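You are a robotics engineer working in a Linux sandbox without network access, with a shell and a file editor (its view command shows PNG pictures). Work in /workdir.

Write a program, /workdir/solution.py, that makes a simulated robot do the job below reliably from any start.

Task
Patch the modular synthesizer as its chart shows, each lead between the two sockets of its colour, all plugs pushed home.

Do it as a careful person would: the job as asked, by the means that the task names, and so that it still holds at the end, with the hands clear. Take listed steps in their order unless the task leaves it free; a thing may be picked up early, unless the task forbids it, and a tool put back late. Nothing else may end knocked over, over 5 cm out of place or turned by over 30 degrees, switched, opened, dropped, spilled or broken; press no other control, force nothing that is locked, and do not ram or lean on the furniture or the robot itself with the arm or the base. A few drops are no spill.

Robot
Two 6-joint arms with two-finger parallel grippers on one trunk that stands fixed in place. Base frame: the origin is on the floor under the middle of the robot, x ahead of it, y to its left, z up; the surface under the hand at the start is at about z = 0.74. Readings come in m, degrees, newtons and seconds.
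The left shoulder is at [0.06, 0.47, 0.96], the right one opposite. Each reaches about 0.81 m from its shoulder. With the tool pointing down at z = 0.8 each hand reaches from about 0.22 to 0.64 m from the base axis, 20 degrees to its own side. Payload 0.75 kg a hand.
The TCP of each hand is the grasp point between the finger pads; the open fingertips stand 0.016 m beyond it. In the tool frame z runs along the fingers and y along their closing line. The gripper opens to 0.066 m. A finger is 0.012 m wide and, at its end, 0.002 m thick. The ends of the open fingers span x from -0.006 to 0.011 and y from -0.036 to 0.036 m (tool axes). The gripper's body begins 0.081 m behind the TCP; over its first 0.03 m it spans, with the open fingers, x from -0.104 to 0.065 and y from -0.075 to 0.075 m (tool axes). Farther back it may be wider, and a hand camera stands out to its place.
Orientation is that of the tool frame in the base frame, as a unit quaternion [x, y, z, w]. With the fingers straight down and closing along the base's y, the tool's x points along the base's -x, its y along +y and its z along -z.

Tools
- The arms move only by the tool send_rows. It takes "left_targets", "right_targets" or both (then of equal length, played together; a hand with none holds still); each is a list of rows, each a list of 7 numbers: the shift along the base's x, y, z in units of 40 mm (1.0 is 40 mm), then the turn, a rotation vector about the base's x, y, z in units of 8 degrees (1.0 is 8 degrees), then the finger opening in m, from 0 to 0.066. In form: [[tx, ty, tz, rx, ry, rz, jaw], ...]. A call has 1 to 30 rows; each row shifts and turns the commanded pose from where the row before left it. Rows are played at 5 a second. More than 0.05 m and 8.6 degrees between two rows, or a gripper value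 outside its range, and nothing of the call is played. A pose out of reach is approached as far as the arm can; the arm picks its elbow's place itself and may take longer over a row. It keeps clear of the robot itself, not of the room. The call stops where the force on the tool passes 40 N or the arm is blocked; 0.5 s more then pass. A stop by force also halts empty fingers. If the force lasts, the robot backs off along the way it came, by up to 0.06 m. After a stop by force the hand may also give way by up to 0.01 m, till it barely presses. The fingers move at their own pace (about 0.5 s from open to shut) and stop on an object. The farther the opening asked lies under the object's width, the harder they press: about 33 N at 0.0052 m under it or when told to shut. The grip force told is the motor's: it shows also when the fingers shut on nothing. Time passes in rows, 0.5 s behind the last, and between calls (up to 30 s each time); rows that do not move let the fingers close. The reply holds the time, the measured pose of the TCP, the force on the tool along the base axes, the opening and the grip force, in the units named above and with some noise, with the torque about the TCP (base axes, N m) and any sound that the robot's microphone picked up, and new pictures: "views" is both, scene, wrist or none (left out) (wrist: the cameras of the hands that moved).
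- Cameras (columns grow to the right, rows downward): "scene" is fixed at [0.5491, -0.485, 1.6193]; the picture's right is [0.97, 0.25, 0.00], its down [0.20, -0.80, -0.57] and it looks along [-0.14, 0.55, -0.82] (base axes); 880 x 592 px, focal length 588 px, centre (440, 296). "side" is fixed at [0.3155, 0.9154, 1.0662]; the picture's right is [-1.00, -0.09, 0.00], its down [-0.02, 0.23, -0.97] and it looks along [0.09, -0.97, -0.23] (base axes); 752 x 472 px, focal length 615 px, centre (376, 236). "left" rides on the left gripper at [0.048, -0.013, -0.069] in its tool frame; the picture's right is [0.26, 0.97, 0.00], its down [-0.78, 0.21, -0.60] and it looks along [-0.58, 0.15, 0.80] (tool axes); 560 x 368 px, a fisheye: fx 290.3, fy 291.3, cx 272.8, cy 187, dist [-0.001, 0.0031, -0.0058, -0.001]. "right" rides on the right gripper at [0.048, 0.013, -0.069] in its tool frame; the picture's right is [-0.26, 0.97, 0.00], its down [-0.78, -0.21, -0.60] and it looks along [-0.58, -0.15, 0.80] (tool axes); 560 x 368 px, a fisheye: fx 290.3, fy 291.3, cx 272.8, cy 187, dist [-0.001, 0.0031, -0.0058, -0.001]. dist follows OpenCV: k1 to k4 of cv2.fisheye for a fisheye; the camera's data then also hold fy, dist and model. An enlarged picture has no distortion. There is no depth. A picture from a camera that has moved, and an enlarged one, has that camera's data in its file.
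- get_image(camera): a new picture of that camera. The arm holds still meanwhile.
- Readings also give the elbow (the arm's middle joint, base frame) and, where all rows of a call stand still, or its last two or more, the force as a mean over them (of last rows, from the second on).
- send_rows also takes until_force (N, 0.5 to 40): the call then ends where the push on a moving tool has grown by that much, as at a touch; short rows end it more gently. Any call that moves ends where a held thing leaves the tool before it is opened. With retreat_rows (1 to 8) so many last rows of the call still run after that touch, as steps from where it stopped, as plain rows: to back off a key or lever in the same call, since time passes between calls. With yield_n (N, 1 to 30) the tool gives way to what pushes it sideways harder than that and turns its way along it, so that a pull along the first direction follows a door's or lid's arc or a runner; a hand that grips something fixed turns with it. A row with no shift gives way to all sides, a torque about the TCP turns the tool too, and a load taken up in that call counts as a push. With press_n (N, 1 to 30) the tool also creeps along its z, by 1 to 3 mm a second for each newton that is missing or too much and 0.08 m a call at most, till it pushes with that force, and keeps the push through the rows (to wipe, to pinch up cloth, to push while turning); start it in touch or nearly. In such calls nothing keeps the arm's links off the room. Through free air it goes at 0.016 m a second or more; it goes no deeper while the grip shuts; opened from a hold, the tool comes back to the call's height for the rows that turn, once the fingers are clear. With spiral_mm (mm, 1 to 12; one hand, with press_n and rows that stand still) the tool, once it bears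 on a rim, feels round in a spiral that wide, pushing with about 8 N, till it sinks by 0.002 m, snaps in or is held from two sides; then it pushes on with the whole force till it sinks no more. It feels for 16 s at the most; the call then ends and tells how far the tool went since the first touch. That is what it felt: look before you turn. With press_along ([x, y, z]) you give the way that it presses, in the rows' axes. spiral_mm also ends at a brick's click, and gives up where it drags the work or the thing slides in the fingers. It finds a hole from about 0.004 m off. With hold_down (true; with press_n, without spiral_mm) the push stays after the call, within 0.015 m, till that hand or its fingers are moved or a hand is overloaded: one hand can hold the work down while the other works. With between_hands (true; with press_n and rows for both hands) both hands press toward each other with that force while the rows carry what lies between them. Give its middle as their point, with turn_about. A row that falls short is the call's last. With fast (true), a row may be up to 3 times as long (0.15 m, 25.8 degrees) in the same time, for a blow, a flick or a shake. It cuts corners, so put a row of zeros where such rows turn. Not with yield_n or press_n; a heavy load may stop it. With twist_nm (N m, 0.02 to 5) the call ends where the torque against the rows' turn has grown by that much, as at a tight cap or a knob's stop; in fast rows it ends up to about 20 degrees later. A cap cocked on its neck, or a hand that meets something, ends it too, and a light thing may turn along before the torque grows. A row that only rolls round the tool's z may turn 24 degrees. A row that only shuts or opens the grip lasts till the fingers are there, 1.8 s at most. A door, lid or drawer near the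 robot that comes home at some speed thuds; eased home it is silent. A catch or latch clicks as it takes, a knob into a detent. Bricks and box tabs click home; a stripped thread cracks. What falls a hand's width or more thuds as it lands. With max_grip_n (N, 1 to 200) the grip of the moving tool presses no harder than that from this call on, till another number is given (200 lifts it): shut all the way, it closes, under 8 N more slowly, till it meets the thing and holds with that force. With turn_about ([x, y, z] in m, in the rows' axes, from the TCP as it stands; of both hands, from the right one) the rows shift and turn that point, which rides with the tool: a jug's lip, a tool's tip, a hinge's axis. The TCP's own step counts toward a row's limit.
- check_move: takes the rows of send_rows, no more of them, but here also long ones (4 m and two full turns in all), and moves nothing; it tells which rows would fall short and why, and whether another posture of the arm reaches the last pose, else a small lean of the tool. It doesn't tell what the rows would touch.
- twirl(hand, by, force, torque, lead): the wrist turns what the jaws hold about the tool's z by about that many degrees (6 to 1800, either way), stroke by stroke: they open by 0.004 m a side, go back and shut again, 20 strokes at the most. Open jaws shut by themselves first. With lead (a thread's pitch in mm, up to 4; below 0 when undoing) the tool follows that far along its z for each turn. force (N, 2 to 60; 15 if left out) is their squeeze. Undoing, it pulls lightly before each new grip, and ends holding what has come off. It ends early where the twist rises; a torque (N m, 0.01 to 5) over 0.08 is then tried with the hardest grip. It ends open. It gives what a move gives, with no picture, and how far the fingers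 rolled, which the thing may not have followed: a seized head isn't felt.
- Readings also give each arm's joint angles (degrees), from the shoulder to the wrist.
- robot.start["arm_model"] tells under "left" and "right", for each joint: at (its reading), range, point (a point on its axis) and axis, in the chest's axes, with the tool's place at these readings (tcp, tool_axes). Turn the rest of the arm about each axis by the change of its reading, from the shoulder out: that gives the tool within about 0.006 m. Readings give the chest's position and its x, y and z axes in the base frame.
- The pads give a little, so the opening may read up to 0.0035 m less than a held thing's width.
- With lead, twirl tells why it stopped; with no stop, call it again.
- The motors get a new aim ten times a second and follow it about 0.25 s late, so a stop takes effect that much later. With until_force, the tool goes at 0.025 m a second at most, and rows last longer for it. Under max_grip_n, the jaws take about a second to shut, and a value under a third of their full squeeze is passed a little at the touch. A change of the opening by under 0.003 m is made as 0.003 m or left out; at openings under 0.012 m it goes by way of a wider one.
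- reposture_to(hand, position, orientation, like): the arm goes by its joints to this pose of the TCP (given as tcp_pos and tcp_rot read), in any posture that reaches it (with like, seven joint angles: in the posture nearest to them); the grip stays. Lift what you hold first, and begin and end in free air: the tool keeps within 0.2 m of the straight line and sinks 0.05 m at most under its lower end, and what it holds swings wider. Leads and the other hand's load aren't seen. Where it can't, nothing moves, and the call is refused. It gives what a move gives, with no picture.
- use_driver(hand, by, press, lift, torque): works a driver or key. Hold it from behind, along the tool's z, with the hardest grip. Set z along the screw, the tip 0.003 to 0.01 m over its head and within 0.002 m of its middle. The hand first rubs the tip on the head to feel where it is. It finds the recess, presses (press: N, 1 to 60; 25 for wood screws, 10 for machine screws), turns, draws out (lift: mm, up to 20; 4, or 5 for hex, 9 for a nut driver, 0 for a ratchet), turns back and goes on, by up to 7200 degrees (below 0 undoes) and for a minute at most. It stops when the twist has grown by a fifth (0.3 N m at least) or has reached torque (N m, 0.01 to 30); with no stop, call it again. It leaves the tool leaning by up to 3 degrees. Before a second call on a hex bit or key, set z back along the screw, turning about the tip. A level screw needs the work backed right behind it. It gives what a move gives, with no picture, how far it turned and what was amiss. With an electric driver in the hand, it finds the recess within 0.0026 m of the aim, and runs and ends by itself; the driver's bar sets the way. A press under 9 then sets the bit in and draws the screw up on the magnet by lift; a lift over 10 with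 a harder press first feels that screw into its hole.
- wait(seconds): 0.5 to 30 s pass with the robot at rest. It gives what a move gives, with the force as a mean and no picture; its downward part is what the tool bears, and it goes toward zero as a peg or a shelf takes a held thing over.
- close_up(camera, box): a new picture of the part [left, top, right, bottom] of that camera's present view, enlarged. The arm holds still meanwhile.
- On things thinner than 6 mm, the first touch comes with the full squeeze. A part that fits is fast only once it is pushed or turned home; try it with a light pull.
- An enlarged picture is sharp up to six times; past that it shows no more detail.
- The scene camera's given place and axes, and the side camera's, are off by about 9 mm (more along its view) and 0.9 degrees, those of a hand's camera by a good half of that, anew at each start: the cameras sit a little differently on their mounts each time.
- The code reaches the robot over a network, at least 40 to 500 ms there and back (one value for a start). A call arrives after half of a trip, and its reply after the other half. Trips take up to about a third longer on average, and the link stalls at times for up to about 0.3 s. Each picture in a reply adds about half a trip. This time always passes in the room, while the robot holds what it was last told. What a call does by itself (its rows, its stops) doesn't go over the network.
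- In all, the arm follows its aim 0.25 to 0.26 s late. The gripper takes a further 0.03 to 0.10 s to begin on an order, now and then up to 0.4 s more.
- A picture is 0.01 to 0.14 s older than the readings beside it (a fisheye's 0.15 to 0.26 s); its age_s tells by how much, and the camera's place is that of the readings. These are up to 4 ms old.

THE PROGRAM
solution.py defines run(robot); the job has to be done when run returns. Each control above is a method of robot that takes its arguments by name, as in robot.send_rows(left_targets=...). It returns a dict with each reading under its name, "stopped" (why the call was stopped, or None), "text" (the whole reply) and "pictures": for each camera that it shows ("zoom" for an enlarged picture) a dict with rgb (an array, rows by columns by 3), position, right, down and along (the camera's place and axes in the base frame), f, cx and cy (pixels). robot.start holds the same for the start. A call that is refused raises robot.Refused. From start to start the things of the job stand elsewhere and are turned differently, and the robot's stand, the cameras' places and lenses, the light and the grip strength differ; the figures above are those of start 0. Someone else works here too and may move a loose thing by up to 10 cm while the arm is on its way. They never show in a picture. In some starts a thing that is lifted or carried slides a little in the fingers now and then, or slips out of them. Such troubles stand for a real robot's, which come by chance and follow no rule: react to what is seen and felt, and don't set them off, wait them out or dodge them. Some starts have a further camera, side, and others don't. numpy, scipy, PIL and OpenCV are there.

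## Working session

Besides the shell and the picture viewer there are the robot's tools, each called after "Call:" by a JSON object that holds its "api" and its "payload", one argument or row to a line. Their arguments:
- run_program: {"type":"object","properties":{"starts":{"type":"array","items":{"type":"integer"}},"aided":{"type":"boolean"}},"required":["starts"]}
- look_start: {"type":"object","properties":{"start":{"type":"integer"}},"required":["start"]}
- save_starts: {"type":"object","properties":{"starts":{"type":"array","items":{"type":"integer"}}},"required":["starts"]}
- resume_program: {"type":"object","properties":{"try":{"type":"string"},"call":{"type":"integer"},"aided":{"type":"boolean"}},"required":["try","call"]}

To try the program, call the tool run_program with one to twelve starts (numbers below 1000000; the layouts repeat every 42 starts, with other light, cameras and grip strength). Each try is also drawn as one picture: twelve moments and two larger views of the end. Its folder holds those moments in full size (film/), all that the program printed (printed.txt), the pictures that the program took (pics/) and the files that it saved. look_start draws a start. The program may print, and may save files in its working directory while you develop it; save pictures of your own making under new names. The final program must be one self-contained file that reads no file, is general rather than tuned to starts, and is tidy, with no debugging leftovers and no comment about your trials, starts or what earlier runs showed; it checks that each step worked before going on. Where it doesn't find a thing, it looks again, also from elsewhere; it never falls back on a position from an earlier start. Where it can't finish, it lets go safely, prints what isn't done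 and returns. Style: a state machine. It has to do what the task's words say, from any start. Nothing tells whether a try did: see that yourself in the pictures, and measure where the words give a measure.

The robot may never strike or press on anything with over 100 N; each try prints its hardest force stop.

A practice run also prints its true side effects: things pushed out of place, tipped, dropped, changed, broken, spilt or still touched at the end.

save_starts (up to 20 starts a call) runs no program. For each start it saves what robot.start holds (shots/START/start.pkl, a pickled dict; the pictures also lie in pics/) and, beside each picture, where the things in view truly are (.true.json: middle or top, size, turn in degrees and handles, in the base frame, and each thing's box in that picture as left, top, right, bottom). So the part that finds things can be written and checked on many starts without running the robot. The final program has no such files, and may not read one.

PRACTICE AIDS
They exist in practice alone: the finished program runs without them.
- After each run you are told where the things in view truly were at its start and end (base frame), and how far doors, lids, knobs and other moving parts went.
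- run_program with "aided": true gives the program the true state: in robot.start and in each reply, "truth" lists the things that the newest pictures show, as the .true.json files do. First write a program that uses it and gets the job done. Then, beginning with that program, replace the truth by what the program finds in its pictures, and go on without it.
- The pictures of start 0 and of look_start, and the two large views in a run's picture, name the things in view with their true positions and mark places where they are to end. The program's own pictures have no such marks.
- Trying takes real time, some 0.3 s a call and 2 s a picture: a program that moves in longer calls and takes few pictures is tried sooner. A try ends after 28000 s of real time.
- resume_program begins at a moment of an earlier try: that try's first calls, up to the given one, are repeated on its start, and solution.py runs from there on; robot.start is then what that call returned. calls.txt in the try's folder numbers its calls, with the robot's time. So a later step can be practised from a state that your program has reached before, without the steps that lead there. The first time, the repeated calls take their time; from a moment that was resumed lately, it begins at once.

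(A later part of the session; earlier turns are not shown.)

```bash
cd /workdir && cat src/e_sight.py src/f_plug.py
```

```text
# Finger shape in the tool frame; widths and thickness grow with the distance from the tip.
FINGER_X, FINGER_TIP = 0.003, 0.016
FINGER_HALF, FINGER_FLARE = 0.005, 0.218
FINGER_THICK, FINGER_WEDGE, FINGER_SPLAY = 0.0013, 0.413, 0.042


def behind_fingers(hand, eye, points, margin=0.0008):
    """Which of the points the hand's own fingers hide from the eye."""
    start, ends = hand.pose.local(eye), hand.pose.local(points)
    half, inner = FINGER_HALF + FINGER_FLARE * FINGER_TIP + margin, hand.width / 2
    hidden = np.zeros(ends.shape[:-1], bool)
    for side in (1, -1):
        normals = np.array([(0, -side, 0), (0, side, FINGER_WEDGE), (1, 0, FINGER_FLARE), (-1, 0, FINGER_FLARE), (0, 0, 1)])
        limits = vec(margin - inner, inner + FINGER_THICK + FINGER_WEDGE * FINGER_TIP + margin,
                     half + FINGER_X, half - FINGER_X, FINGER_TIP + margin)
        rates = (ends - start) @ normals.T + 1e-12
        crossings = (limits - normals @ start) / rates
        enter = np.where(rates < 0, crossings, 0).max(-1)
        hidden |= enter < np.minimum(np.where(rates > 0, crossings, 1).min(-1), 0.985)
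    return hidden


class Edges:
    """The edges in a picture, and the means to lay a model's outline on them."""

    def __init__(self, camera):
        self.camera = camera
        image = cv2.GaussianBlur(np.sqrt(camera.rgb.astype(np.float32) + 6), (0, 0), 0.9)
        slope = (cv2.Sobel(image, -1, 1, 0) + 1j * cv2.Sobel(image, -1, 0, 1)) / 8
        square = (slope ** 2).mean(2)
        self.squares = cv2.GaussianBlur(np.dstack([square.real, square.imag]).astype(np.float32), (0, 0), 0.7)
        self.grain = max(0.02, 1.5 * float(np.median(np.sqrt(length(self.squares)))))

    def pull(self, axes, points, tangents, shown, pivot, stiffness, so_far, reach):
        """One step that lays outlines on their likeliest edges within `reach` pixels, and each point's support.

        The step is a shift and a turn about the pivot, in the given axes; the outlines may be many.
        """
        uv = self.camera.project(points)
        along = self.camera.project(points + 1e-4 * tangents) - uv
        normal = unit(along[..., ::-1] * (1, -1))
        steps = np.arange(-reach - 1, reach + 2)
        squares = pixels_at(self.squares, uv[..., None, :] + normal[..., None, :] * steps[:, None])
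        doubled = np.stack([normal[..., 0] ** 2 - normal[..., 1] ** 2, 2 * normal[..., 0] * normal[..., 1]], -1)
        strength = np.sqrt(over(3 * (squares * doubled[..., None, :]).sum(-1) - 2 * length(squares)))
        before, middle, after = strength[..., :-2], strength[..., 1:-1], strength[..., 2:]
        places = steps[1:-1] + np.clip(0.5 * (before - after) / np.minimum(before - 2 * middle + after, -1e-6), -0.5, 0.5)
        weights = ((middle > before) & (middle >= after) & np.asarray(shown)[..., None]) * over(1 - self.grain / (middle + 1e-9)) ** 2
        axes = axes.T[:, None, None]
        motions = np.concatenate([np.broadcast_to(axes, (3, *points.shape)), np.cross(axes, points - pivot[..., None, :])])
        effects = np.moveaxis(((self.camera.project(points + 1e-5 * motions) - uv) * normal).sum(-1), 0, -1) / 1e-5
        step = np.zeros_like(so_far)
        for spread in np.maximum(np.geomspace(reach / 2, reach / 5, 3), 0.8):
            odds = weights * np.exp(-0.5 * ((places - effects @ step[..., None]) / spread) ** 2)
            total = odds.sum(-1) + 1e-9
            tug = np.swapaxes(effects * (total / (total + 0.15))[..., None], -1, -2) / (4 * spread ** 2)
            aims = (odds * places).sum(-1) / total
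            step = np.linalg.solve(tug @ effects + stiffness, tug @ aims[..., None] - stiffness @ so_far[..., None])[..., 0]
        return step, odds.max(-1)


def nudged(pose, step, pivot):
    """A pose shifted, and turned about a pivot, by a step in its own axes."""
    centre = Pose(pivot, pose.R)
    return centre @ Pose(step[..., :3], turn(step[..., 3:])) @ centre.inverse() @ pose


def finger_outline(opening):
    """Points on the outline of both fingertips as the hand's camera sees them, with outward directions."""
    def corner(side, edge, back, outer):
        thickness = FINGER_THICK + FINGER_WEDGE * back if outer else FINGER_SPLAY * back
        return vec(FINGER_X + edge * (FINGER_HALF + FINGER_FLARE * back),
                   side * (opening / 2 + thickness), FINGER_TIP - back)

    points, normals = [], []
    for side in (1, -1):
        for a, b, normal, count in (((1, 0, 0), (-1, 0, 0), (0, -side, 0), 6), ((-1, 0, 0), (-1, 0.025, 0), (0, -side, 0), 12),
                                    ((1, 0, 1), (1, 0.025, 1), (0.7, 0, 0.7), 14), ((1, 0, 0), (1, 0, 1), (0.7, 0, 0.7), 2)):
            parts = (np.arange(count)[:, None] + 0.5) / count
            points.extend(corner(side, *a) * (1 - parts) + corner(side, *b) * parts)
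            normals += [normal] * count
    return np.array(points), np.array(normals, float)


def camera_offset(views):
    """How far a hand's camera truly sits from its given place (tool frame), and how well that fits.

    Each view is a picture of the dark fingertips against the table, with the tool's pose and opening.
    """
    images = [np.log(cv2.GaussianBlur(camera.rgb.max(2).astype(np.float32), (0, 0), 0.8) + 15) for camera, _, _ in views]
    shift = np.zeros(3)
    for span, count, across in ((0.018, 25, 0.0012), (0.002, 9, 0.0005), (0.0008, 9, 0.0003), (0.0003, 7, 0.0002)):
        shifts = shift + np.array(list(itertools.product(np.linspace(-span, span, count), repeat=3)))
        merits = 0
        for image, (camera, pose, opening) in zip(images, views):
            points, normals = finger_outline(opening)
            outside, inside = (camera.sample(image, pose.world(points + k * across * normals - shifts[:, None]))
                               for k in (1, -1))
            merits = merits + np.clip(outside - inside, -0.8, 0.8).mean(1) / len(views)
        shift = shifts[merits.argmax()]
    return shift, merits.max()
# A plug's frame has its origin at the front of the barrel and its z toward the tip of the pin.
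PIN_LENGTH, PIN_RADIUS, TIP_RADIUS = 0.030, 0.00315, 0.00175
BARREL_LENGTH, BARREL_RADIUS = 0.030, 0.007
CONE_LENGTH, CONE_RADII, CORD_RADIUS = 0.010, (0.0045, 0.003), 0.0022
PLUG_BACK = BARREL_LENGTH + CONE_LENGTH
MAP_STEP, STENCIL_HALF = 0.001, 46
SEEN, GLIMPSED = 0.45, 0.3  # the merits from which a fitted plug is believed anywhere, and where it is known to be

TABLE_RGB = vec(118, 140, 112)
PALETTE = {"red": (190, 50, 40), "orange": (225, 120, 35), "yellow": (216, 190, 60), "pink": (230, 140, 165),
           "purple": (119, 70, 146), "blue": (52, 93, 160), "white": (234, 224, 203)}


def chroma(rgb):
    """Colour as a complex number: its angle is the hue, its size the saturation."""
    r, g, b = np.moveaxis(np.asarray(rgb, np.float32), -1, 0)
    return ((r - g) + 1j * ((r + g) / 2 - b)) / (r + g + b + 12)


def likeness(rgb, colour):
    """From 0 to 1, how much each white-balanced pixel looks like the plastic of that colour."""
    seen, wanted, light = chroma(rgb), chroma(PALETTE[colour]), rgb.max(-1)
    if colour == "white":
        return (ramp(np.abs(seen - wanted), 0.065, 0.03) * ramp(light, 40, 110)).astype(np.float32)
    ratio = seen / wanted
    hue = ramp(np.abs(np.angle(ratio, deg=True)), *((19, 9) if colour in ("red", "orange", "yellow") else (36, 20)))
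    saturation = ramp(np.abs(ratio), 0.3, 0.6) * ramp(np.abs(ratio), 2.5, 1.9)
    return (hue * saturation * ramp(light, 18, 45)).astype(np.float32)


def plug_pose(origin, axis, across=(0.6, 0.8, 0.01)):
    """A plug's frame with its y as near to `across` as the axis allows."""
    x = unit(np.cross(across, axis))
    return Pose(origin, np.c_[x, np.cross(unit(axis), x), unit(axis)])


def outline_table():
    """Where a plug can show edges: rows of place along it, radius, taper, and angle round it or side of a flank."""
    taper = (CONE_RADII[0] - CONE_RADII[1]) / CONE_LENGTH
    flanks = [(s, PIN_RADIUS, 0) for s in np.linspace(0.002, PIN_LENGTH - 0.003, 10)]
    flanks += [(-s, BARREL_RADIUS, 0) for s in np.linspace(0.001, BARREL_LENGTH - 0.002, 13)]
    flanks += [(-BARREL_LENGTH - s, CONE_RADII[0] - taper * s, taper) for s in np.linspace(0.002, CONE_LENGTH - 0.001, 4)]
    rims = [(s, radius, 0, math.tau * (k + 0.5) / count) for s, radius, count in
            ((PIN_LENGTH, TIP_RADIUS, 8), (0, BARREL_RADIUS, 22), (0.0004 - BARREL_LENGTH, BARREL_RADIUS - 0.0003, 22)) for k in range(count)]
    table = np.array([(*flank, side) for flank in flanks for side in (1, -1)] + rims)
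    return *table.T, np.arange(len(table)) < 2 * len(flanks)


OUTLINE = outline_table()


def plug_outline(plugs, eye):
    """Points on the edges of plugs as seen from the eye, the edges' directions, and which points the plug does not hide."""
    s, radius, taper, angle, flank = OUTLINE
    height = ((eye - plugs.p) * plugs.z).sum(-1, keepdims=True)
    facing = eye - plugs.p - height * plugs.z
    distance = length(facing)[..., None]
    axes = np.stack([facing / distance, np.cross(plugs.z, facing / distance), plugs.z], -2)
    angle = np.where(flank, angle * np.arccos(np.clip((radius + taper * (height - s)) / distance, -0.9, 0.9)), angle)
    cos, sin = np.cos(angle), np.sin(angle)
    x, y = radius * cos, radius * sin
    tangents = np.stack([np.where(flank, taper * cos, -sin), np.where(flank, taper * sin, cos), flank + 0 * x], -1)
    nearest = (x * (x - distance) + y * y) / ((x - distance) ** 2 + y * y)
    shown = np.ones(x.shape, bool)
    for ends, girth in (((0, PIN_LENGTH - 0.002), PIN_RADIUS), ((0.001 - BARREL_LENGTH, 0), BARREL_RADIUS),
                        ((-PLUG_BACK - 0.01, -BARREL_LENGTH), CONE_RADII[1]), ((0, PIN_LENGTH), TIP_RADIUS)):
        enter, leave = np.sort([np.clip((end - s) / (height - s + 1e-9), 0, 1) for end in ends], axis=0)
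        t = np.clip(nearest, enter, leave)
        shown &= (leave - enter < 1e-4) | (np.hypot(x + t * (distance - x), y - t * y) > girth - 0.00005)
    return plugs.p[..., None, :] + np.stack([x, y, s + 0 * x], -1) @ axes, tangents @ axes, shown


def plug_stencil(plug, eye, plane):
    """How a plug shows on a map of that plane: its colour (sum 1) against its surroundings (sum -1), and its edges' directions."""
    def cells(points):
        start, ends = plane.local(eye), plane.local(points)
        return (start + (ends - start) * start[2] / (start[2] - ends[..., 2:]))[..., :2] / MAP_STEP + STENCIL_HALF

    def shape(*rims):
        corners = cells(plug.world([radius * compass(angle) + s * UP for s, radius in rims for angle in range(0, 360, 30)]))
        hull = cv2.convexHull(np.round(8 * corners[:, ::-1]).astype(np.int32))
        return cv2.fillConvexPoly(np.zeros((2 * STENCIL_HALF + 1,) * 2, np.float32), hull, 1, shift=3)

    barrel = shape((0, BARREL_RADIUS - 0.001), (-BARREL_LENGTH, BARREL_RADIUS - 0.001))
    cord = shape((-BARREL_LENGTH, CONE_RADII[0]), (-PLUG_BACK - 0.006, CORD_RADIUS))
    rest = 1 - cv2.dilate(np.maximum(barrel, cord), np.ones((3, 3)))
    around = shape((0.004, BARREL_RADIUS + 0.004), (-PLUG_BACK, BARREL_RADIUS + 0.003)) * rest
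    pin = shape((0, PIN_RADIUS - 0.001), (PIN_LENGTH, PIN_RADIUS - 0.001)) * rest
    colour = sum(weight * mask / (mask.sum() + 1) for weight, mask in ((0.8, barrel), (0.2, cord), (-0.65, around), (-0.35, pin)))
    points, tangents, shown = plug_outline(plug, eye)
    places, along = cells(points[shown]), cells(points[shown] + 1e-4 * tangents[shown]) - cells(points[shown])
    edges = np.zeros(colour.shape, np.complex64)
    np.add.at(edges, tuple(np.clip(np.round(places).astype(int), 0, 2 * STENCIL_HALF).T), -(unit(along) @ (1, 1j)) ** 2 / 65)
    return np.dstack([colour, edges.real, edges.imag]).astype(np.float32)


class Sight:
    """A picture from a hand's camera, prepared for finding plugs of one colour."""

    def __init__(self, camera, hand, colour, other=None, floor=0.0):
        self.camera, self.hand, self.other, self.floor, self.eye = camera, hand, other, floor, camera.pose.p
        self.colour, self.rgb = colour, cv2.GaussianBlur(camera.rgb.astype(np.float32) * hand.gains, (0, 0), 0.8)
        self.like = likeness(self.rgb, colour)
        self.edges = Edges(camera)

    def visible(self, points):
        shown = self.camera.sees(points) & (points[..., 2] > self.floor) & ~behind_fingers(self.hand, self.eye, points)
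        return shown & ~behind_fingers(self.other, self.eye, points, 0.002) if self.other else shown

    def evidence(self, points):
        """Above zero where the colour shows, below where it does not, zero where the view is blocked."""
        return ((self.camera.sample(self.like, points) - 0.4) * self.visible(points)).astype(np.float32)

    def clutter(self, points):
        """From 0 to 1, how much leads of other colours show at the points."""
        rgb = self.camera.sample(self.rgb, points)
        return np.max([likeness(rgb, colour) for colour in PALETTE if colour != self.colour], axis=0)

    def map_of(self, plane, reach):
        """The points of a plane within reach of its origin, and the colour and edge directions there and a stencil beyond."""
        points = plane_points(plane, *[reach + STENCIL_HALF * MAP_STEP] * 2, MAP_STEP)
        uv, shown = self.camera.project(points), self.visible(points)
        blur = 0.5 * MAP_STEP * self.camera.focal[0] / norm(plane.p - self.eye)
        image = pixels_at(cv2.GaussianBlur(np.sqrt(self.rgb + 6), (0, 0), blur), uv)
        squares = (((cv2.Sobel(image, -1, 0, 1) + 1j * cv2.Sobel(image, -1, 1, 0)) / 8) ** 2).mean(2)
        edges = squares / (np.abs(squares) + 0.03) * cv2.erode(shown.astype(np.uint8), np.ones((3, 3)))
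        layers = np.dstack([(pixels_at(self.like, uv) - 0.4) * shown, edges.real, edges.imag]).astype(np.float32)
        return points[STENCIL_HALF:-STENCIL_HALF, STENCIL_HALF:-STENCIL_HALF], layers

    def search(self, guess, reach, depth, swing):
        """Rough poses of plugs near a guess, best first: `reach` across the view, `depth` along it, `swing` in degrees."""
        middle = guess.ahead(-BARREL_LENGTH / 2).p
        plane, found = plug_pose(middle, middle - self.eye, guess.z), []
        angles = np.linspace(-swing, swing, 1 + 2 * math.ceil(swing / 5))
        plugs = [Pose(middle, turn(math.radians(angle) * plane.z) @ guess.R).ahead(BARREL_LENGTH / 2) for angle in angles]
        stencils = [plug_stencil(plug, self.eye, plane) for plug in plugs]
        span = math.log(1 + depth / norm(middle - self.eye))
        for scale in np.linspace(-span, span, 1 + 2 * math.ceil(span / 0.11)):
            layer = Pose(self.eye + math.exp(scale) * (middle - self.eye), plane.R)
            points, layers = self.map_of(layer, reach)
            stray = 0.1 * np.sum((points - layer.p) ** 2, -1) / reach ** 2 + 0.04 * (scale / span) ** 2
            for angle, plug, stencil in zip(angles, plugs, stencils):
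                merit = cv2.matchTemplate(layers, stencil, cv2.TM_CCORR) - stray - 0.04 * (angle / swing) ** 2
                spot = points[np.unravel_index(merit.argmax(), merit.shape)]
                found.append((merit.max(), Pose(spot, turn_onto(plane.z, unit(spot - self.eye)) @ plug.R).ahead(BARREL_LENGTH / 2)))
        poses = []
        for _, plug in sorted(found, key=lambda entry: -entry[0]):
            if len(poses) < 10 and sum(norm(np.cross(plug.p - other.p, unit(other.p - self.eye))) < 0.008 for other in poses) < 4:
                poses.append(plug)
        return poses

    def settle(self, guess, sigma, starts=()):
        """The plug whose outline lies best on the picture's edges, and its merit from about 0 to 1.

        `sigma` tells how far it may be from the guess: along the plug's x, y, z, and in degrees about its x and y.
        """
        sigma, middle = np.r_[sigma[:3], np.radians(sigma[3:]), 1e-3], guess.ahead(-BARREL_LENGTH / 2)
        seeds = [np.r_[middle.local(start.ahead(-BARREL_LENGTH / 2).p), rotvec_of(turn_onto(UP, start.z @ guess.R))]
                 for start in starts or [guess]]
        scatter = np.minimum(sigma, vec(0.002, 0.002, 0.002, 0.2, 0.2, 0) if starts else sigma)
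        steps = np.vstack([seeds, np.resize(seeds, (40, 6)) + CHANCE.normal(size=(40, 6)) * scatter])
        pixels_per_metre = self.camera.focal[0] / norm(middle.p - self.eye)
        for reach, keep in ((0.0025, 60), (0.0015, 16), (0.001, 8), (0.0006, 5), (0.0005, 1)):
            plugs = nudged(guess, steps, middle.p)
            points, tangents, shown = plug_outline(plugs, self.eye)
            shown &= self.visible(points)
            step, support = self.edges.pull(guess.R, points, tangents, shown, plugs.ahead(-BARREL_LENGTH / 2).p,
                                            np.diag(sigma ** -2), steps, max(3, round(reach * pixels_per_metre)))
            merits = (support - 0.2 * shown).sum(1) / 60 + 0.5 * self.colouring(plugs)
            steps = steps + step
            order = np.argsort(0.01 * ((steps / sigma) ** 2).sum(1) - merits)[:keep]
            steps, merit = steps[order], float(merits[order[0]])
        return nudged(guess, steps[0], middle.p), merit

    def colouring(self, plugs):
        """How well the colour fills the barrels of plugs, and stops beside them and at their pins; from about 0 to 1."""
        across = unit(np.cross(plugs.z, plugs.p - self.eye))
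        inside = [(s, side) for s in np.linspace(-0.027, -0.003, 5) for side in (-0.0045, 0, 0.0045)]
        beside = [(s, side) for s in (-0.024, -0.015, -0.006) for side in (-0.0095, 0.0095)]
        pin = [(s, side) for s in (0.008, 0.015, 0.022) for side in (-0.0015, 0.0015)]
        return sum(weight * self.evidence(plugs.p[..., None, :] + np.array(spots) @ np.stack([plugs.z, across], -2)).mean(-1)
                   for weight, spots in ((1, inside), (-0.6, beside), (-0.4, pin)))

    def find(self, guess, reach, depth=0.02, swing=20):
        """The likeliest plug near a guess, and its merit."""
        spread = max(reach, depth) / 2
        plug, merit = self.settle(guess, vec(spread, spread, spread, swing / 2, swing / 2), self.search(guess, reach, depth, swing))
        return plug, merit * (self.colouring(plug) > 0.05)

    def lying(self, height):
        """All plugs that lie at about this height with their merits, best first."""
        plane, found = Pose(self.eye + self.camera.pose.z * (height - self.eye[2]) / self.camera.pose.z[2], np.eye(3)), []
        points, layers = self.map_of(plane, 0.24)
        points, layers = points[::2, ::2], cv2.pyrDown(layers)
        plugs = [plug_pose(plane.p, compass(angle), compass(angle + 90)).ahead(BARREL_LENGTH / 2) for angle in range(0, 360, 8)]
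        merits = np.array([cv2.matchTemplate(layers, 4 * cv2.pyrDown(plug_stencil(plug, plane.p + UP, plane)), cv2.TM_CCORR)
                           for plug in plugs])
        best = merits.max(0)
        tops = np.argwhere((best > 0.45) & (best == cv2.dilate(best, np.ones((9, 9)))))
        for i, j in sorted(tops, key=lambda top: -best[tuple(top)])[:6]:
            rough = plugs[merits[:, i, j].argmax()].shifted(points[i, j] - plane.p)
            plug, merit = self.settle(rough, vec(0.004, 0.004, 0.004, 10, 4), [rough])
            if merit > SEEN and all(norm(plug.p - other.p) > 0.012 for other, _ in found):
                found.append((plug, merit))
        return sorted(found, key=lambda entry: -entry[1])


def white_balance(rgb):
    """Gains that give the green table top, which fills much of the picture, its known colour."""
    pixels = rgb[::4, ::4].reshape(-1, 3).astype(np.float32)
    table = pixels[(np.abs(chroma(pixels) - chroma(TABLE_RGB)) < 0.06) & (pixels[:, 1] > 70)]
    return (TABLE_RGB / np.median(table, axis=0) if len(table) > 500 else np.ones(3)).astype(np.float32)
```

```bash
cd /workdir && cat src/g_panel.py src/h_room.py
```

```text
# The panel's frame has its origin on the middle socket, x toward the knobs and z up.
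TABLE_Z, PANEL_Z = 0.74, 0.816
COLUMN_PITCH, ROW_PITCH, RING_RADIUS, HOLE_RADIUS = 0.055, 0.05284, 0.008, 0.0037
SOCKETS = {(column, row): vec((1 - row) * ROW_PITCH, (2 - column) * COLUMN_PITCH, 0)
           for column in range(5) for row in range(3)}


def gray_of(camera):
    return cv2.cvtColor(camera.rgb, cv2.COLOR_RGB2GRAY)


def ring_response(gray, step):
    """How much each spot of a top view looks like the middle of a bright socket ring on the dark panel."""
    n = int(0.0115 / step)
    rows, columns = np.mgrid[-n:n + 1, -n:n + 1] * step
    radius, angle = np.hypot(rows, columns), np.arctan2(rows, columns)
    light, contrasts = np.log(gray.astype(np.float32) + 12), []
    for k in range(6):
        sector = np.cos(angle - k * math.pi / 3) > 0.8
        ring, around = (((radius > low) & (radius < high) & sector).astype(np.float32)
                        for low, high in ((0.0045, 0.0076), (0.0086, 0.0114)))
        contrasts.append(cv2.filter2D(light, -1, ring / ring.sum() - around / around.sum()))
    return np.clip(np.mean(contrasts, 0) - np.std(contrasts, 0), 0, 1)


def summit(values):
    """The position, finer than a cell, and the height of a map's top; no height where it lies on the border."""
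    i, j = np.unravel_index(values.argmax(), values.shape)
    if not (0 < i < values.shape[0] - 1 and 0 < j < values.shape[1] - 1):
        return vec(i, j), 0.0
    fine = [0.5 * (a - c) / min(a - 2 * b + c, -1e-9) for a, b, c in (values[i - 1:i + 2, j], values[i, j - 1:j + 2])]
    return vec(i, j) + fine, float(values[i, j])


def solve_pose(camera, pose, points, pixels, sway=0.03, lean=0.1):
    """The pose near a guess that puts its points on the pixels, and each point's miss in pixels."""
    def moved(x):
        return Pose(pose.p + x[:3], turn(x[3:]) @ pose.R)

    def misses(x):
        return np.r_[(camera.project(moved(x).world(points)) - pixels).ravel(), x[:3] / sway, x[3:] / lean]

    best = least_squares(misses, np.zeros(6), loss="soft_l1", x_scale=[1e-3] * 3 + [1e-2] * 3)
    return moved(best.x), np.linalg.norm(best.fun[:-6].reshape(-1, 2), axis=1)


def find_rings(camera):
    """The panel's pose from a picture of all its sockets, and how many rings bear it out."""
    gray, step = gray_of(camera), 0.001
    points = plane_points(Pose((0.43, 0, PANEL_Z), np.eye(3)), 0.25, 0.4, step)
    votes = cv2.dilate(ring_response(camera.sample(gray, points), step), np.ones((9, 9)))
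    votes, points = np.pad(np.minimum(votes, 0.45)[::3, ::3], 60), points[::3, ::3]
    grid, (height, width), best = np.array(list(SOCKETS.values())), points.shape[:2], -1
    for yaw, scale in itertools.product(np.radians(np.arange(-44, 45, 2)), np.linspace(0.92, 1.08, 5)):
        cells = 60 + np.round(grid @ rot_z(yaw).T * scale / (3 * step)).astype(int)
        tally = sum(votes[i:i + height, j:j + width] for i, j, _ in cells)
        if tally.max() > best:
            best, middle = tally.max(), points[np.unravel_index(tally.argmax(), tally.shape)]
            pose = Pose(camera.pose.p + (middle - camera.pose.p) / scale, rot_z(yaw))
    return fit_rings(camera, pose, grid, (0.012, 0.005, 0.003))


def fit_rings(camera, pose, sockets, reaches, least=6, lean=0.1):
    """The panel's pose near a guess, from the rings of these sockets, and how many of them bear it out."""
    gray = gray_of(camera)
    for reach in reaches:
        found, pixels = [], []
        for socket in sockets:
            patch = plane_points(Pose(pose.world(socket), pose.R), reach + 0.012, reach + 0.012, 0.0005)
            place, strength = summit(ring_response(camera.sample(gray, patch), 0.0005)[24:-24, 24:-24])
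            if strength > 0.12:
                found.append(socket)
                pixels.append(camera.project(pose.world(socket + np.r_[place * 0.0005 - reach, 0])))
        if len(found) < least:
            return pose, 0
        pose, misses = solve_pose(camera, pose, np.array(found), np.array(pixels), lean=lean)
    return pose, int((misses < 2).sum())


def behind_plug(plug, eye, points):
    """Which of the points a plug hides from the eye."""
    centres = plug.ahead(np.linspace(PIN_LENGTH, -PLUG_BACK, 18)).p - eye
    radii = np.where(np.arange(18) < 7, PIN_RADIUS + 0.001, BARREL_RADIUS + 0.0015)
    return (length(np.cross(unit(points - eye)[:, None], centres)) < radii).any(1)


def trace_rings(sight, panel, sockets, plugs, pivot):
    """The panel's pose from the edges of the rings in a near view, and how many rings' worth of edge bear it out."""
    spokes = np.array([compass(angle) for angle in range(0, 360, 18)])
    rims = np.concatenate([SOCKETS[socket] + radius * spokes for socket in sockets for radius in (RING_RADIUS, HOLE_RADIUS)])
    shown = sight.visible(panel.world(rims))
    for plug in plugs:
        shown &= ~behind_plug(plug, sight.eye, panel.world(rims))
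    if shown.sum() < 20:
        return panel, 0.0
    rims, tangents = rims[shown], np.resize(np.cross(UP, spokes), rims.shape)[shown] @ panel.R.T
    sigma, pixels_per_metre = vec(0.005, 0.005, 0.004, 0.012, 0.012, 0.02), sight.camera.focal[0] / norm(pivot - sight.eye)
    steps = np.array([(x, y, 0, 0, 0, 0) for x, y in itertools.product(np.linspace(-0.009, 0.009, 7), repeat=2)])
    for reach, keep in ((0.002, 6), (0.001, 2), (0.0006, 1)):
        points = nudged(panel, steps, pivot).spread(rims)
        step, support = sight.edges.pull(panel.R, points, tangents, True, pivot, np.diag(sigma ** -2), steps,
                                         max(3, round(reach * pixels_per_metre)))
        order = np.argsort(-support.sum(1))[:keep]
        steps, rings = (steps + step)[order], support[order[0]].sum() / 40
    return nudged(panel, steps[0], pivot), rings


def solve_offsets(views, hands):
    """Find the joints' offsets that make all views of the level panel agree; returns the panel's pose.

    A view holds a hand, its joint readings and the panel's pose in its tool frame.
    """
    spread = np.tile((0.01, 0.015, 0.015, 0.04, 0.04, 0.04), len(hands))

    def panel_at(x):
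        return Pose((x[0], x[1], PANEL_Z), rot_z(x[2]))

    def misses(x):
        panel, offsets, found = panel_at(x), x[3:].reshape(-1, 6), [x[3:] / spread]
        for hand, q, seen in views:
            there = hand.arm.forward(q + offsets[hands.index(hand)]) @ seen
            found += [(there.p - panel.p) / 0.0015, rotvec_of(there.R @ panel.R.T) / 0.005]
        return np.concatenate(found)

    best = least_squares(misses, np.r_[0.43, np.zeros(2 + len(spread))], loss="soft_l1", f_scale=2).x
    for hand, offsets in zip(hands, best[3:].reshape(-1, 6)):
        hand.q, hand.offsets = hand.q + offsets - hand.offsets, offsets
        hand.pose = hand.arm.forward(hand.q)
    return panel_at(best)
CORD_LENGTH, CORD_BEND = 0.25, 0.027
ARCH_HALF, ARCH_HEIGHT = 0.02, 0.135
FINGER_SPHERES, CAMERA_SPHERE = 12, 22


def hand_spheres(name, opening):
    """The gripper as spheres (x, y, z, radius) in the tool frame, the fingers first."""
    spheres = []
    for back, side in itertools.product((0.004, 0.012, 0.022, 0.036, 0.054, 0.075), (1, -1)):
        radius = 0.0045 + 0.22 * back
        spheres.append((FINGER_X, side * (opening / 2 + 0.2 * back), FINGER_TIP - back, radius))
    spheres += [(0, y, -0.1, 0.026) for y in np.linspace(-0.054, 0.054, 5)]
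    spheres += [(0, 0, z, 0.038) for z in (-0.135, -0.17, -0.2)]
    spheres += [(-0.087, 0, -0.117, 0.03), (-0.05, 0, -0.125, 0.022), (0.05, -0.013 * SIDE[name], -0.074, 0.019)]
    return np.array(spheres)


def body(hand, q, opening=None):
    """Gripper, forearm and held plug at these joint angles, as sphere centres in the base frame and radii."""
    elbow, wrist, pose = hand.arm.links(q)
    spheres = hand_spheres(hand.name, hand.width if opening is None else opening)
    centres = spheres[:, :3] @ np.swapaxes(pose.R, -1, -2) + pose.p[..., None, :]
    forearm = elbow[..., None, :] + np.linspace(0, 0.8, 5)[:, None] * (wrist - elbow)[..., None, :]
    return np.concatenate([centres, forearm], -2), np.r_[spheres[:, 3], np.full(5, 0.042)]


def without_fingers(spheres):
    return spheres[0][..., FINGER_SPHERES:, :], spheres[1][FINGER_SPHERES:]


def beads(start, end, count, radius):
    """A row of spheres between two points."""
    return start[..., None, :] + np.linspace(0, 1, count)[:, None] * (end - start)[..., None, :], np.full(count, radius)


def hanging_spot(plug):
    """About where the front of the other plug's barrel hangs when only this one is held."""
    half_bend = np.arccos(np.clip(plug.z[..., 2:], -1, 1)) / 2
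    drop = CORD_LENGTH + PLUG_BACK - 2 * CORD_BEND * (1 - np.cos(half_bend))
    return plug.ahead(-PLUG_BACK).p - 2 * CORD_BEND * np.sin(half_bend) * unit(plug.z * (1, 1, 0)) - drop * UP


def cord_end(plug):
    """The point behind a plug from which its cord can go any way."""
    return plug.ahead(-PLUG_BACK - CORD_BEND).p


def cord_slack(one, another):
    return CORD_LENGTH - 2 * CORD_BEND - length(cord_end(one) - cord_end(another))


def gap_between(a, b):
    """The least distance between two sets of spheres."""
    squares = (a[0] ** 2).sum(-1)[..., :, None] + (b[0] ** 2).sum(-1)[..., None, :] - 2 * a[0] @ np.swapaxes(b[0], -1, -2)
    return (np.sqrt(over(squares)) - a[1][:, None] - b[1]).min((-1, -2))


def lack(gap, wanted):
    """Millimetres by which a gap falls short."""
    return 1000 * over(wanted - gap)


def fence_gaps(panel, spheres, pairs, half_width, height):
    """Each sphere's distance to the nearest of upright walls that stand on the panel between pairs of sockets."""
    points = panel.local(spheres[0])
    starts, ends = (np.array([SOCKETS[pair[k]][:2] for pair in pairs]) for k in (0, 1))
    flat, chords = points[..., :2], ends - starts
    ahead, spans = flat @ chords.T - (starts * chords).sum(1), (chords ** 2).sum(1) + 1e-12
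    along = np.clip(ahead / spans, 0, 1)
    squares = ((starts ** 2).sum(1) - 2 * flat @ starts.T + along * (along * spans - 2 * ahead)).min(-1) + (flat ** 2).sum(-1)
    return box_gaps(np.stack([np.sqrt(over(squares)) - half_width, points[..., 2] - height], -1)) - spheres[1]


def box_gaps(beyond):
    """Signed distance to a box from how far a point lies beyond its faces along each axis."""
    return length(over(beyond)) - over(-beyond.max(-1))


class Room:
    """What the hands keep clear of: the furniture, the synthesizer, its chart, and the leads that are patched."""

    def __init__(self):
        self.panel = None
        self.chart = None
        self.seated = {}

    def blocks(self):
        """Boxes as (frame, low corner, high corner)."""
        base = Pose(np.zeros(3), np.eye(3))
        blocks = [(base, (-1, -2, 0), (2, 2, TABLE_Z)), (base, (-1, -2, 0), (0.175, 2, 0.835))]
        blocks += [(base, (-0.1, y - 0.06, 0), (0.13, y + 0.06, 1.0)) for y in (0.47, -0.47)]
        if self.panel:
            blocks += [(self.panel, (-0.085, -0.152, -0.1), (0.147, 0.152, 0.003)),
                       (self.panel, (0.08, -0.13, 0), (0.112, 0.13, 0.03))]
        return blocks + ([self.chart] if self.chart else [])

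    def arches(self):
        """The pairs of sockets over which a cord stands."""
        return [(a, b) for a, b in itertools.combinations(sorted(self.seated), 2) if self.seated[a] == self.seated[b]]

    def gap(self, spheres):
        """The least distance from a set of spheres to the hard things in the room."""
        gaps = []
        for frame, low, high in self.blocks():
            inside = frame.local(spheres[0])
            gaps.append(box_gaps(np.maximum(low - inside, inside - high)) - spheres[1])
        if self.seated:
            gaps.append(fence_gaps(self.panel, spheres, list(zip(self.seated, self.seated)), BARREL_RADIUS, PLUG_BACK))
        return np.min(gaps, axis=(0, -1))

    def faults(self, spheres, margin):
        """Millimetres of missing clearance; cords give way, so those to cords count less."""
        faults, arches = lack(self.gap(spheres), margin), self.arches()
        if arches:
            faults = faults + 0.3 * lack(fence_gaps(self.panel, spheres, arches, ARCH_HALF, ARCH_HEIGHT).min(-1), margin)
        return faults


def minimise(cost, low, high, count=600, rounds=6, start=None):
    """Search a box of parameters; cost(rows) gives each row's faults and its dislike. Returns the best row and its faults."""
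    low, high = np.array(low, float), np.array(high, float)
    rows = CHANCE.uniform(low, high, (2 * count, len(low)))
    if start is not None:
        rows[0] = start
    for step in range(rounds + 1):
        faults, dislike = cost(rows)
        order = np.argsort(faults + dislike)[:count // 20]
        if step == rounds:
            return rows[order[0]], float(faults[order[0]]), float(dislike[order[0]])
        parents = np.repeat(rows[order], 19, axis=0)
        rows = np.vstack([rows[order], parents + CHANCE.normal(size=parents.shape) * (high - low) * 0.1 * 0.6 ** step])
        rows = np.clip(rows, low, high)


class Planner:
    """Finds routes that keep the arms off the room and each other, and the lead slack and free."""

    def __init__(self, hands, room):
        self.hands, self.room = hands, room
        self.anchor = None

    def faults(self, postures, moving, margin=0.025, plugs_clear=None):
        """Millimetres of missing clearance for arrays of postures of both hands."""
        bodies = {hand: body(hand, q) for hand, q in postures.items()}
        faults = lack(gap_between(*bodies.values()), margin + 0.005)
        for hand in moving:
            faults = faults + self.room.faults(bodies[hand], margin)
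        plugs = {hand: hand.arm.forward(q) @ hand.held for hand, q in postures.items() if hand.hold}
        for hand, plug in plugs.items():
            shape = beads(plug.ahead(PIN_LENGTH).p, plug.ahead(-PLUG_BACK).p, 3, 0.007)
            other = next(bodies[other] for other in bodies if other is not hand)
            faults = faults + lack(gap_between(shape, other), 0.015)
            if hand in (plugs_clear or moving):
                faults = faults + self.room.faults(shape, 0.012)
        ends = list(plugs.values()) + ([self.anchor] if self.anchor else [])
        if len(ends) == 2:
            slack = cord_slack(*ends)
            faults = faults + lack(slack, 0.012) + (0.2 * lack(-slack, -0.06) if len(plugs) == 2 else 0)
            cord = beads(*np.broadcast_arrays(*map(cord_end, ends)), 8, 0.002)
        elif plugs:
            cord = beads(cord_end(ends[0]), hanging_spot(ends[0]) - PIN_LENGTH * UP, 10, 0.01)
            faults = faults + 0.5 * self.room.faults(cord, 0.01)
        else:
            return faults
        for hand, spheres in bodies.items():
            faults = faults + 0.5 * lack(gap_between(cord, without_fingers(spheres) if hand.hold else spheres), 0 if hand.hold else 0.02)
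        return faults

    def routes(self, goals):
        """Joint routes for the hands that have goals: curves bent away from whatever is in the way."""
        t = np.linspace(0, 1, 21)[:, None]
        bends = np.c_[t * (1 - t) ** 2, t ** 2 * (1 - t)] * 6.75

        def curves(rows):
            pulls = rows.reshape(len(rows), len(goals), 2, 6)
            return {hand: hand.q + t * (goal - hand.q) + bends @ pulls[:, k] for k, (hand, goal) in enumerate(goals.items())}

        def cost(rows):
            moving = curves(rows)
            faults = self.faults({hand: moving.get(hand, hand.q) for hand in self.hands}, goals)
            faults = faults + sum(hand.arm.strain(q, margin=8) for hand, q in moving.items())
            excused = np.maximum(faults[:, :1] * (1 - t.T) ** 3, faults[:, -1:] * t.T ** 3)
            return over(faults - excused).max(1) + over(faults - excused).mean(1), 4 * length(rows)

        best = np.zeros(12 * len(goals))
        faults = cost(best[None])[0][0]
        for span in (0.25, 0.5):
            if faults > 3:
                limit = np.tile(vec(1, 1, 1, 1.5, 1.5, 1.5) * span, 2 * len(goals))
                best, faults, _ = minimise(cost, -limit, limit, count=120, rounds=7, start=best)
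        return {hand: curve[0] for hand, curve in curves(best[None]).items()}, faults
```

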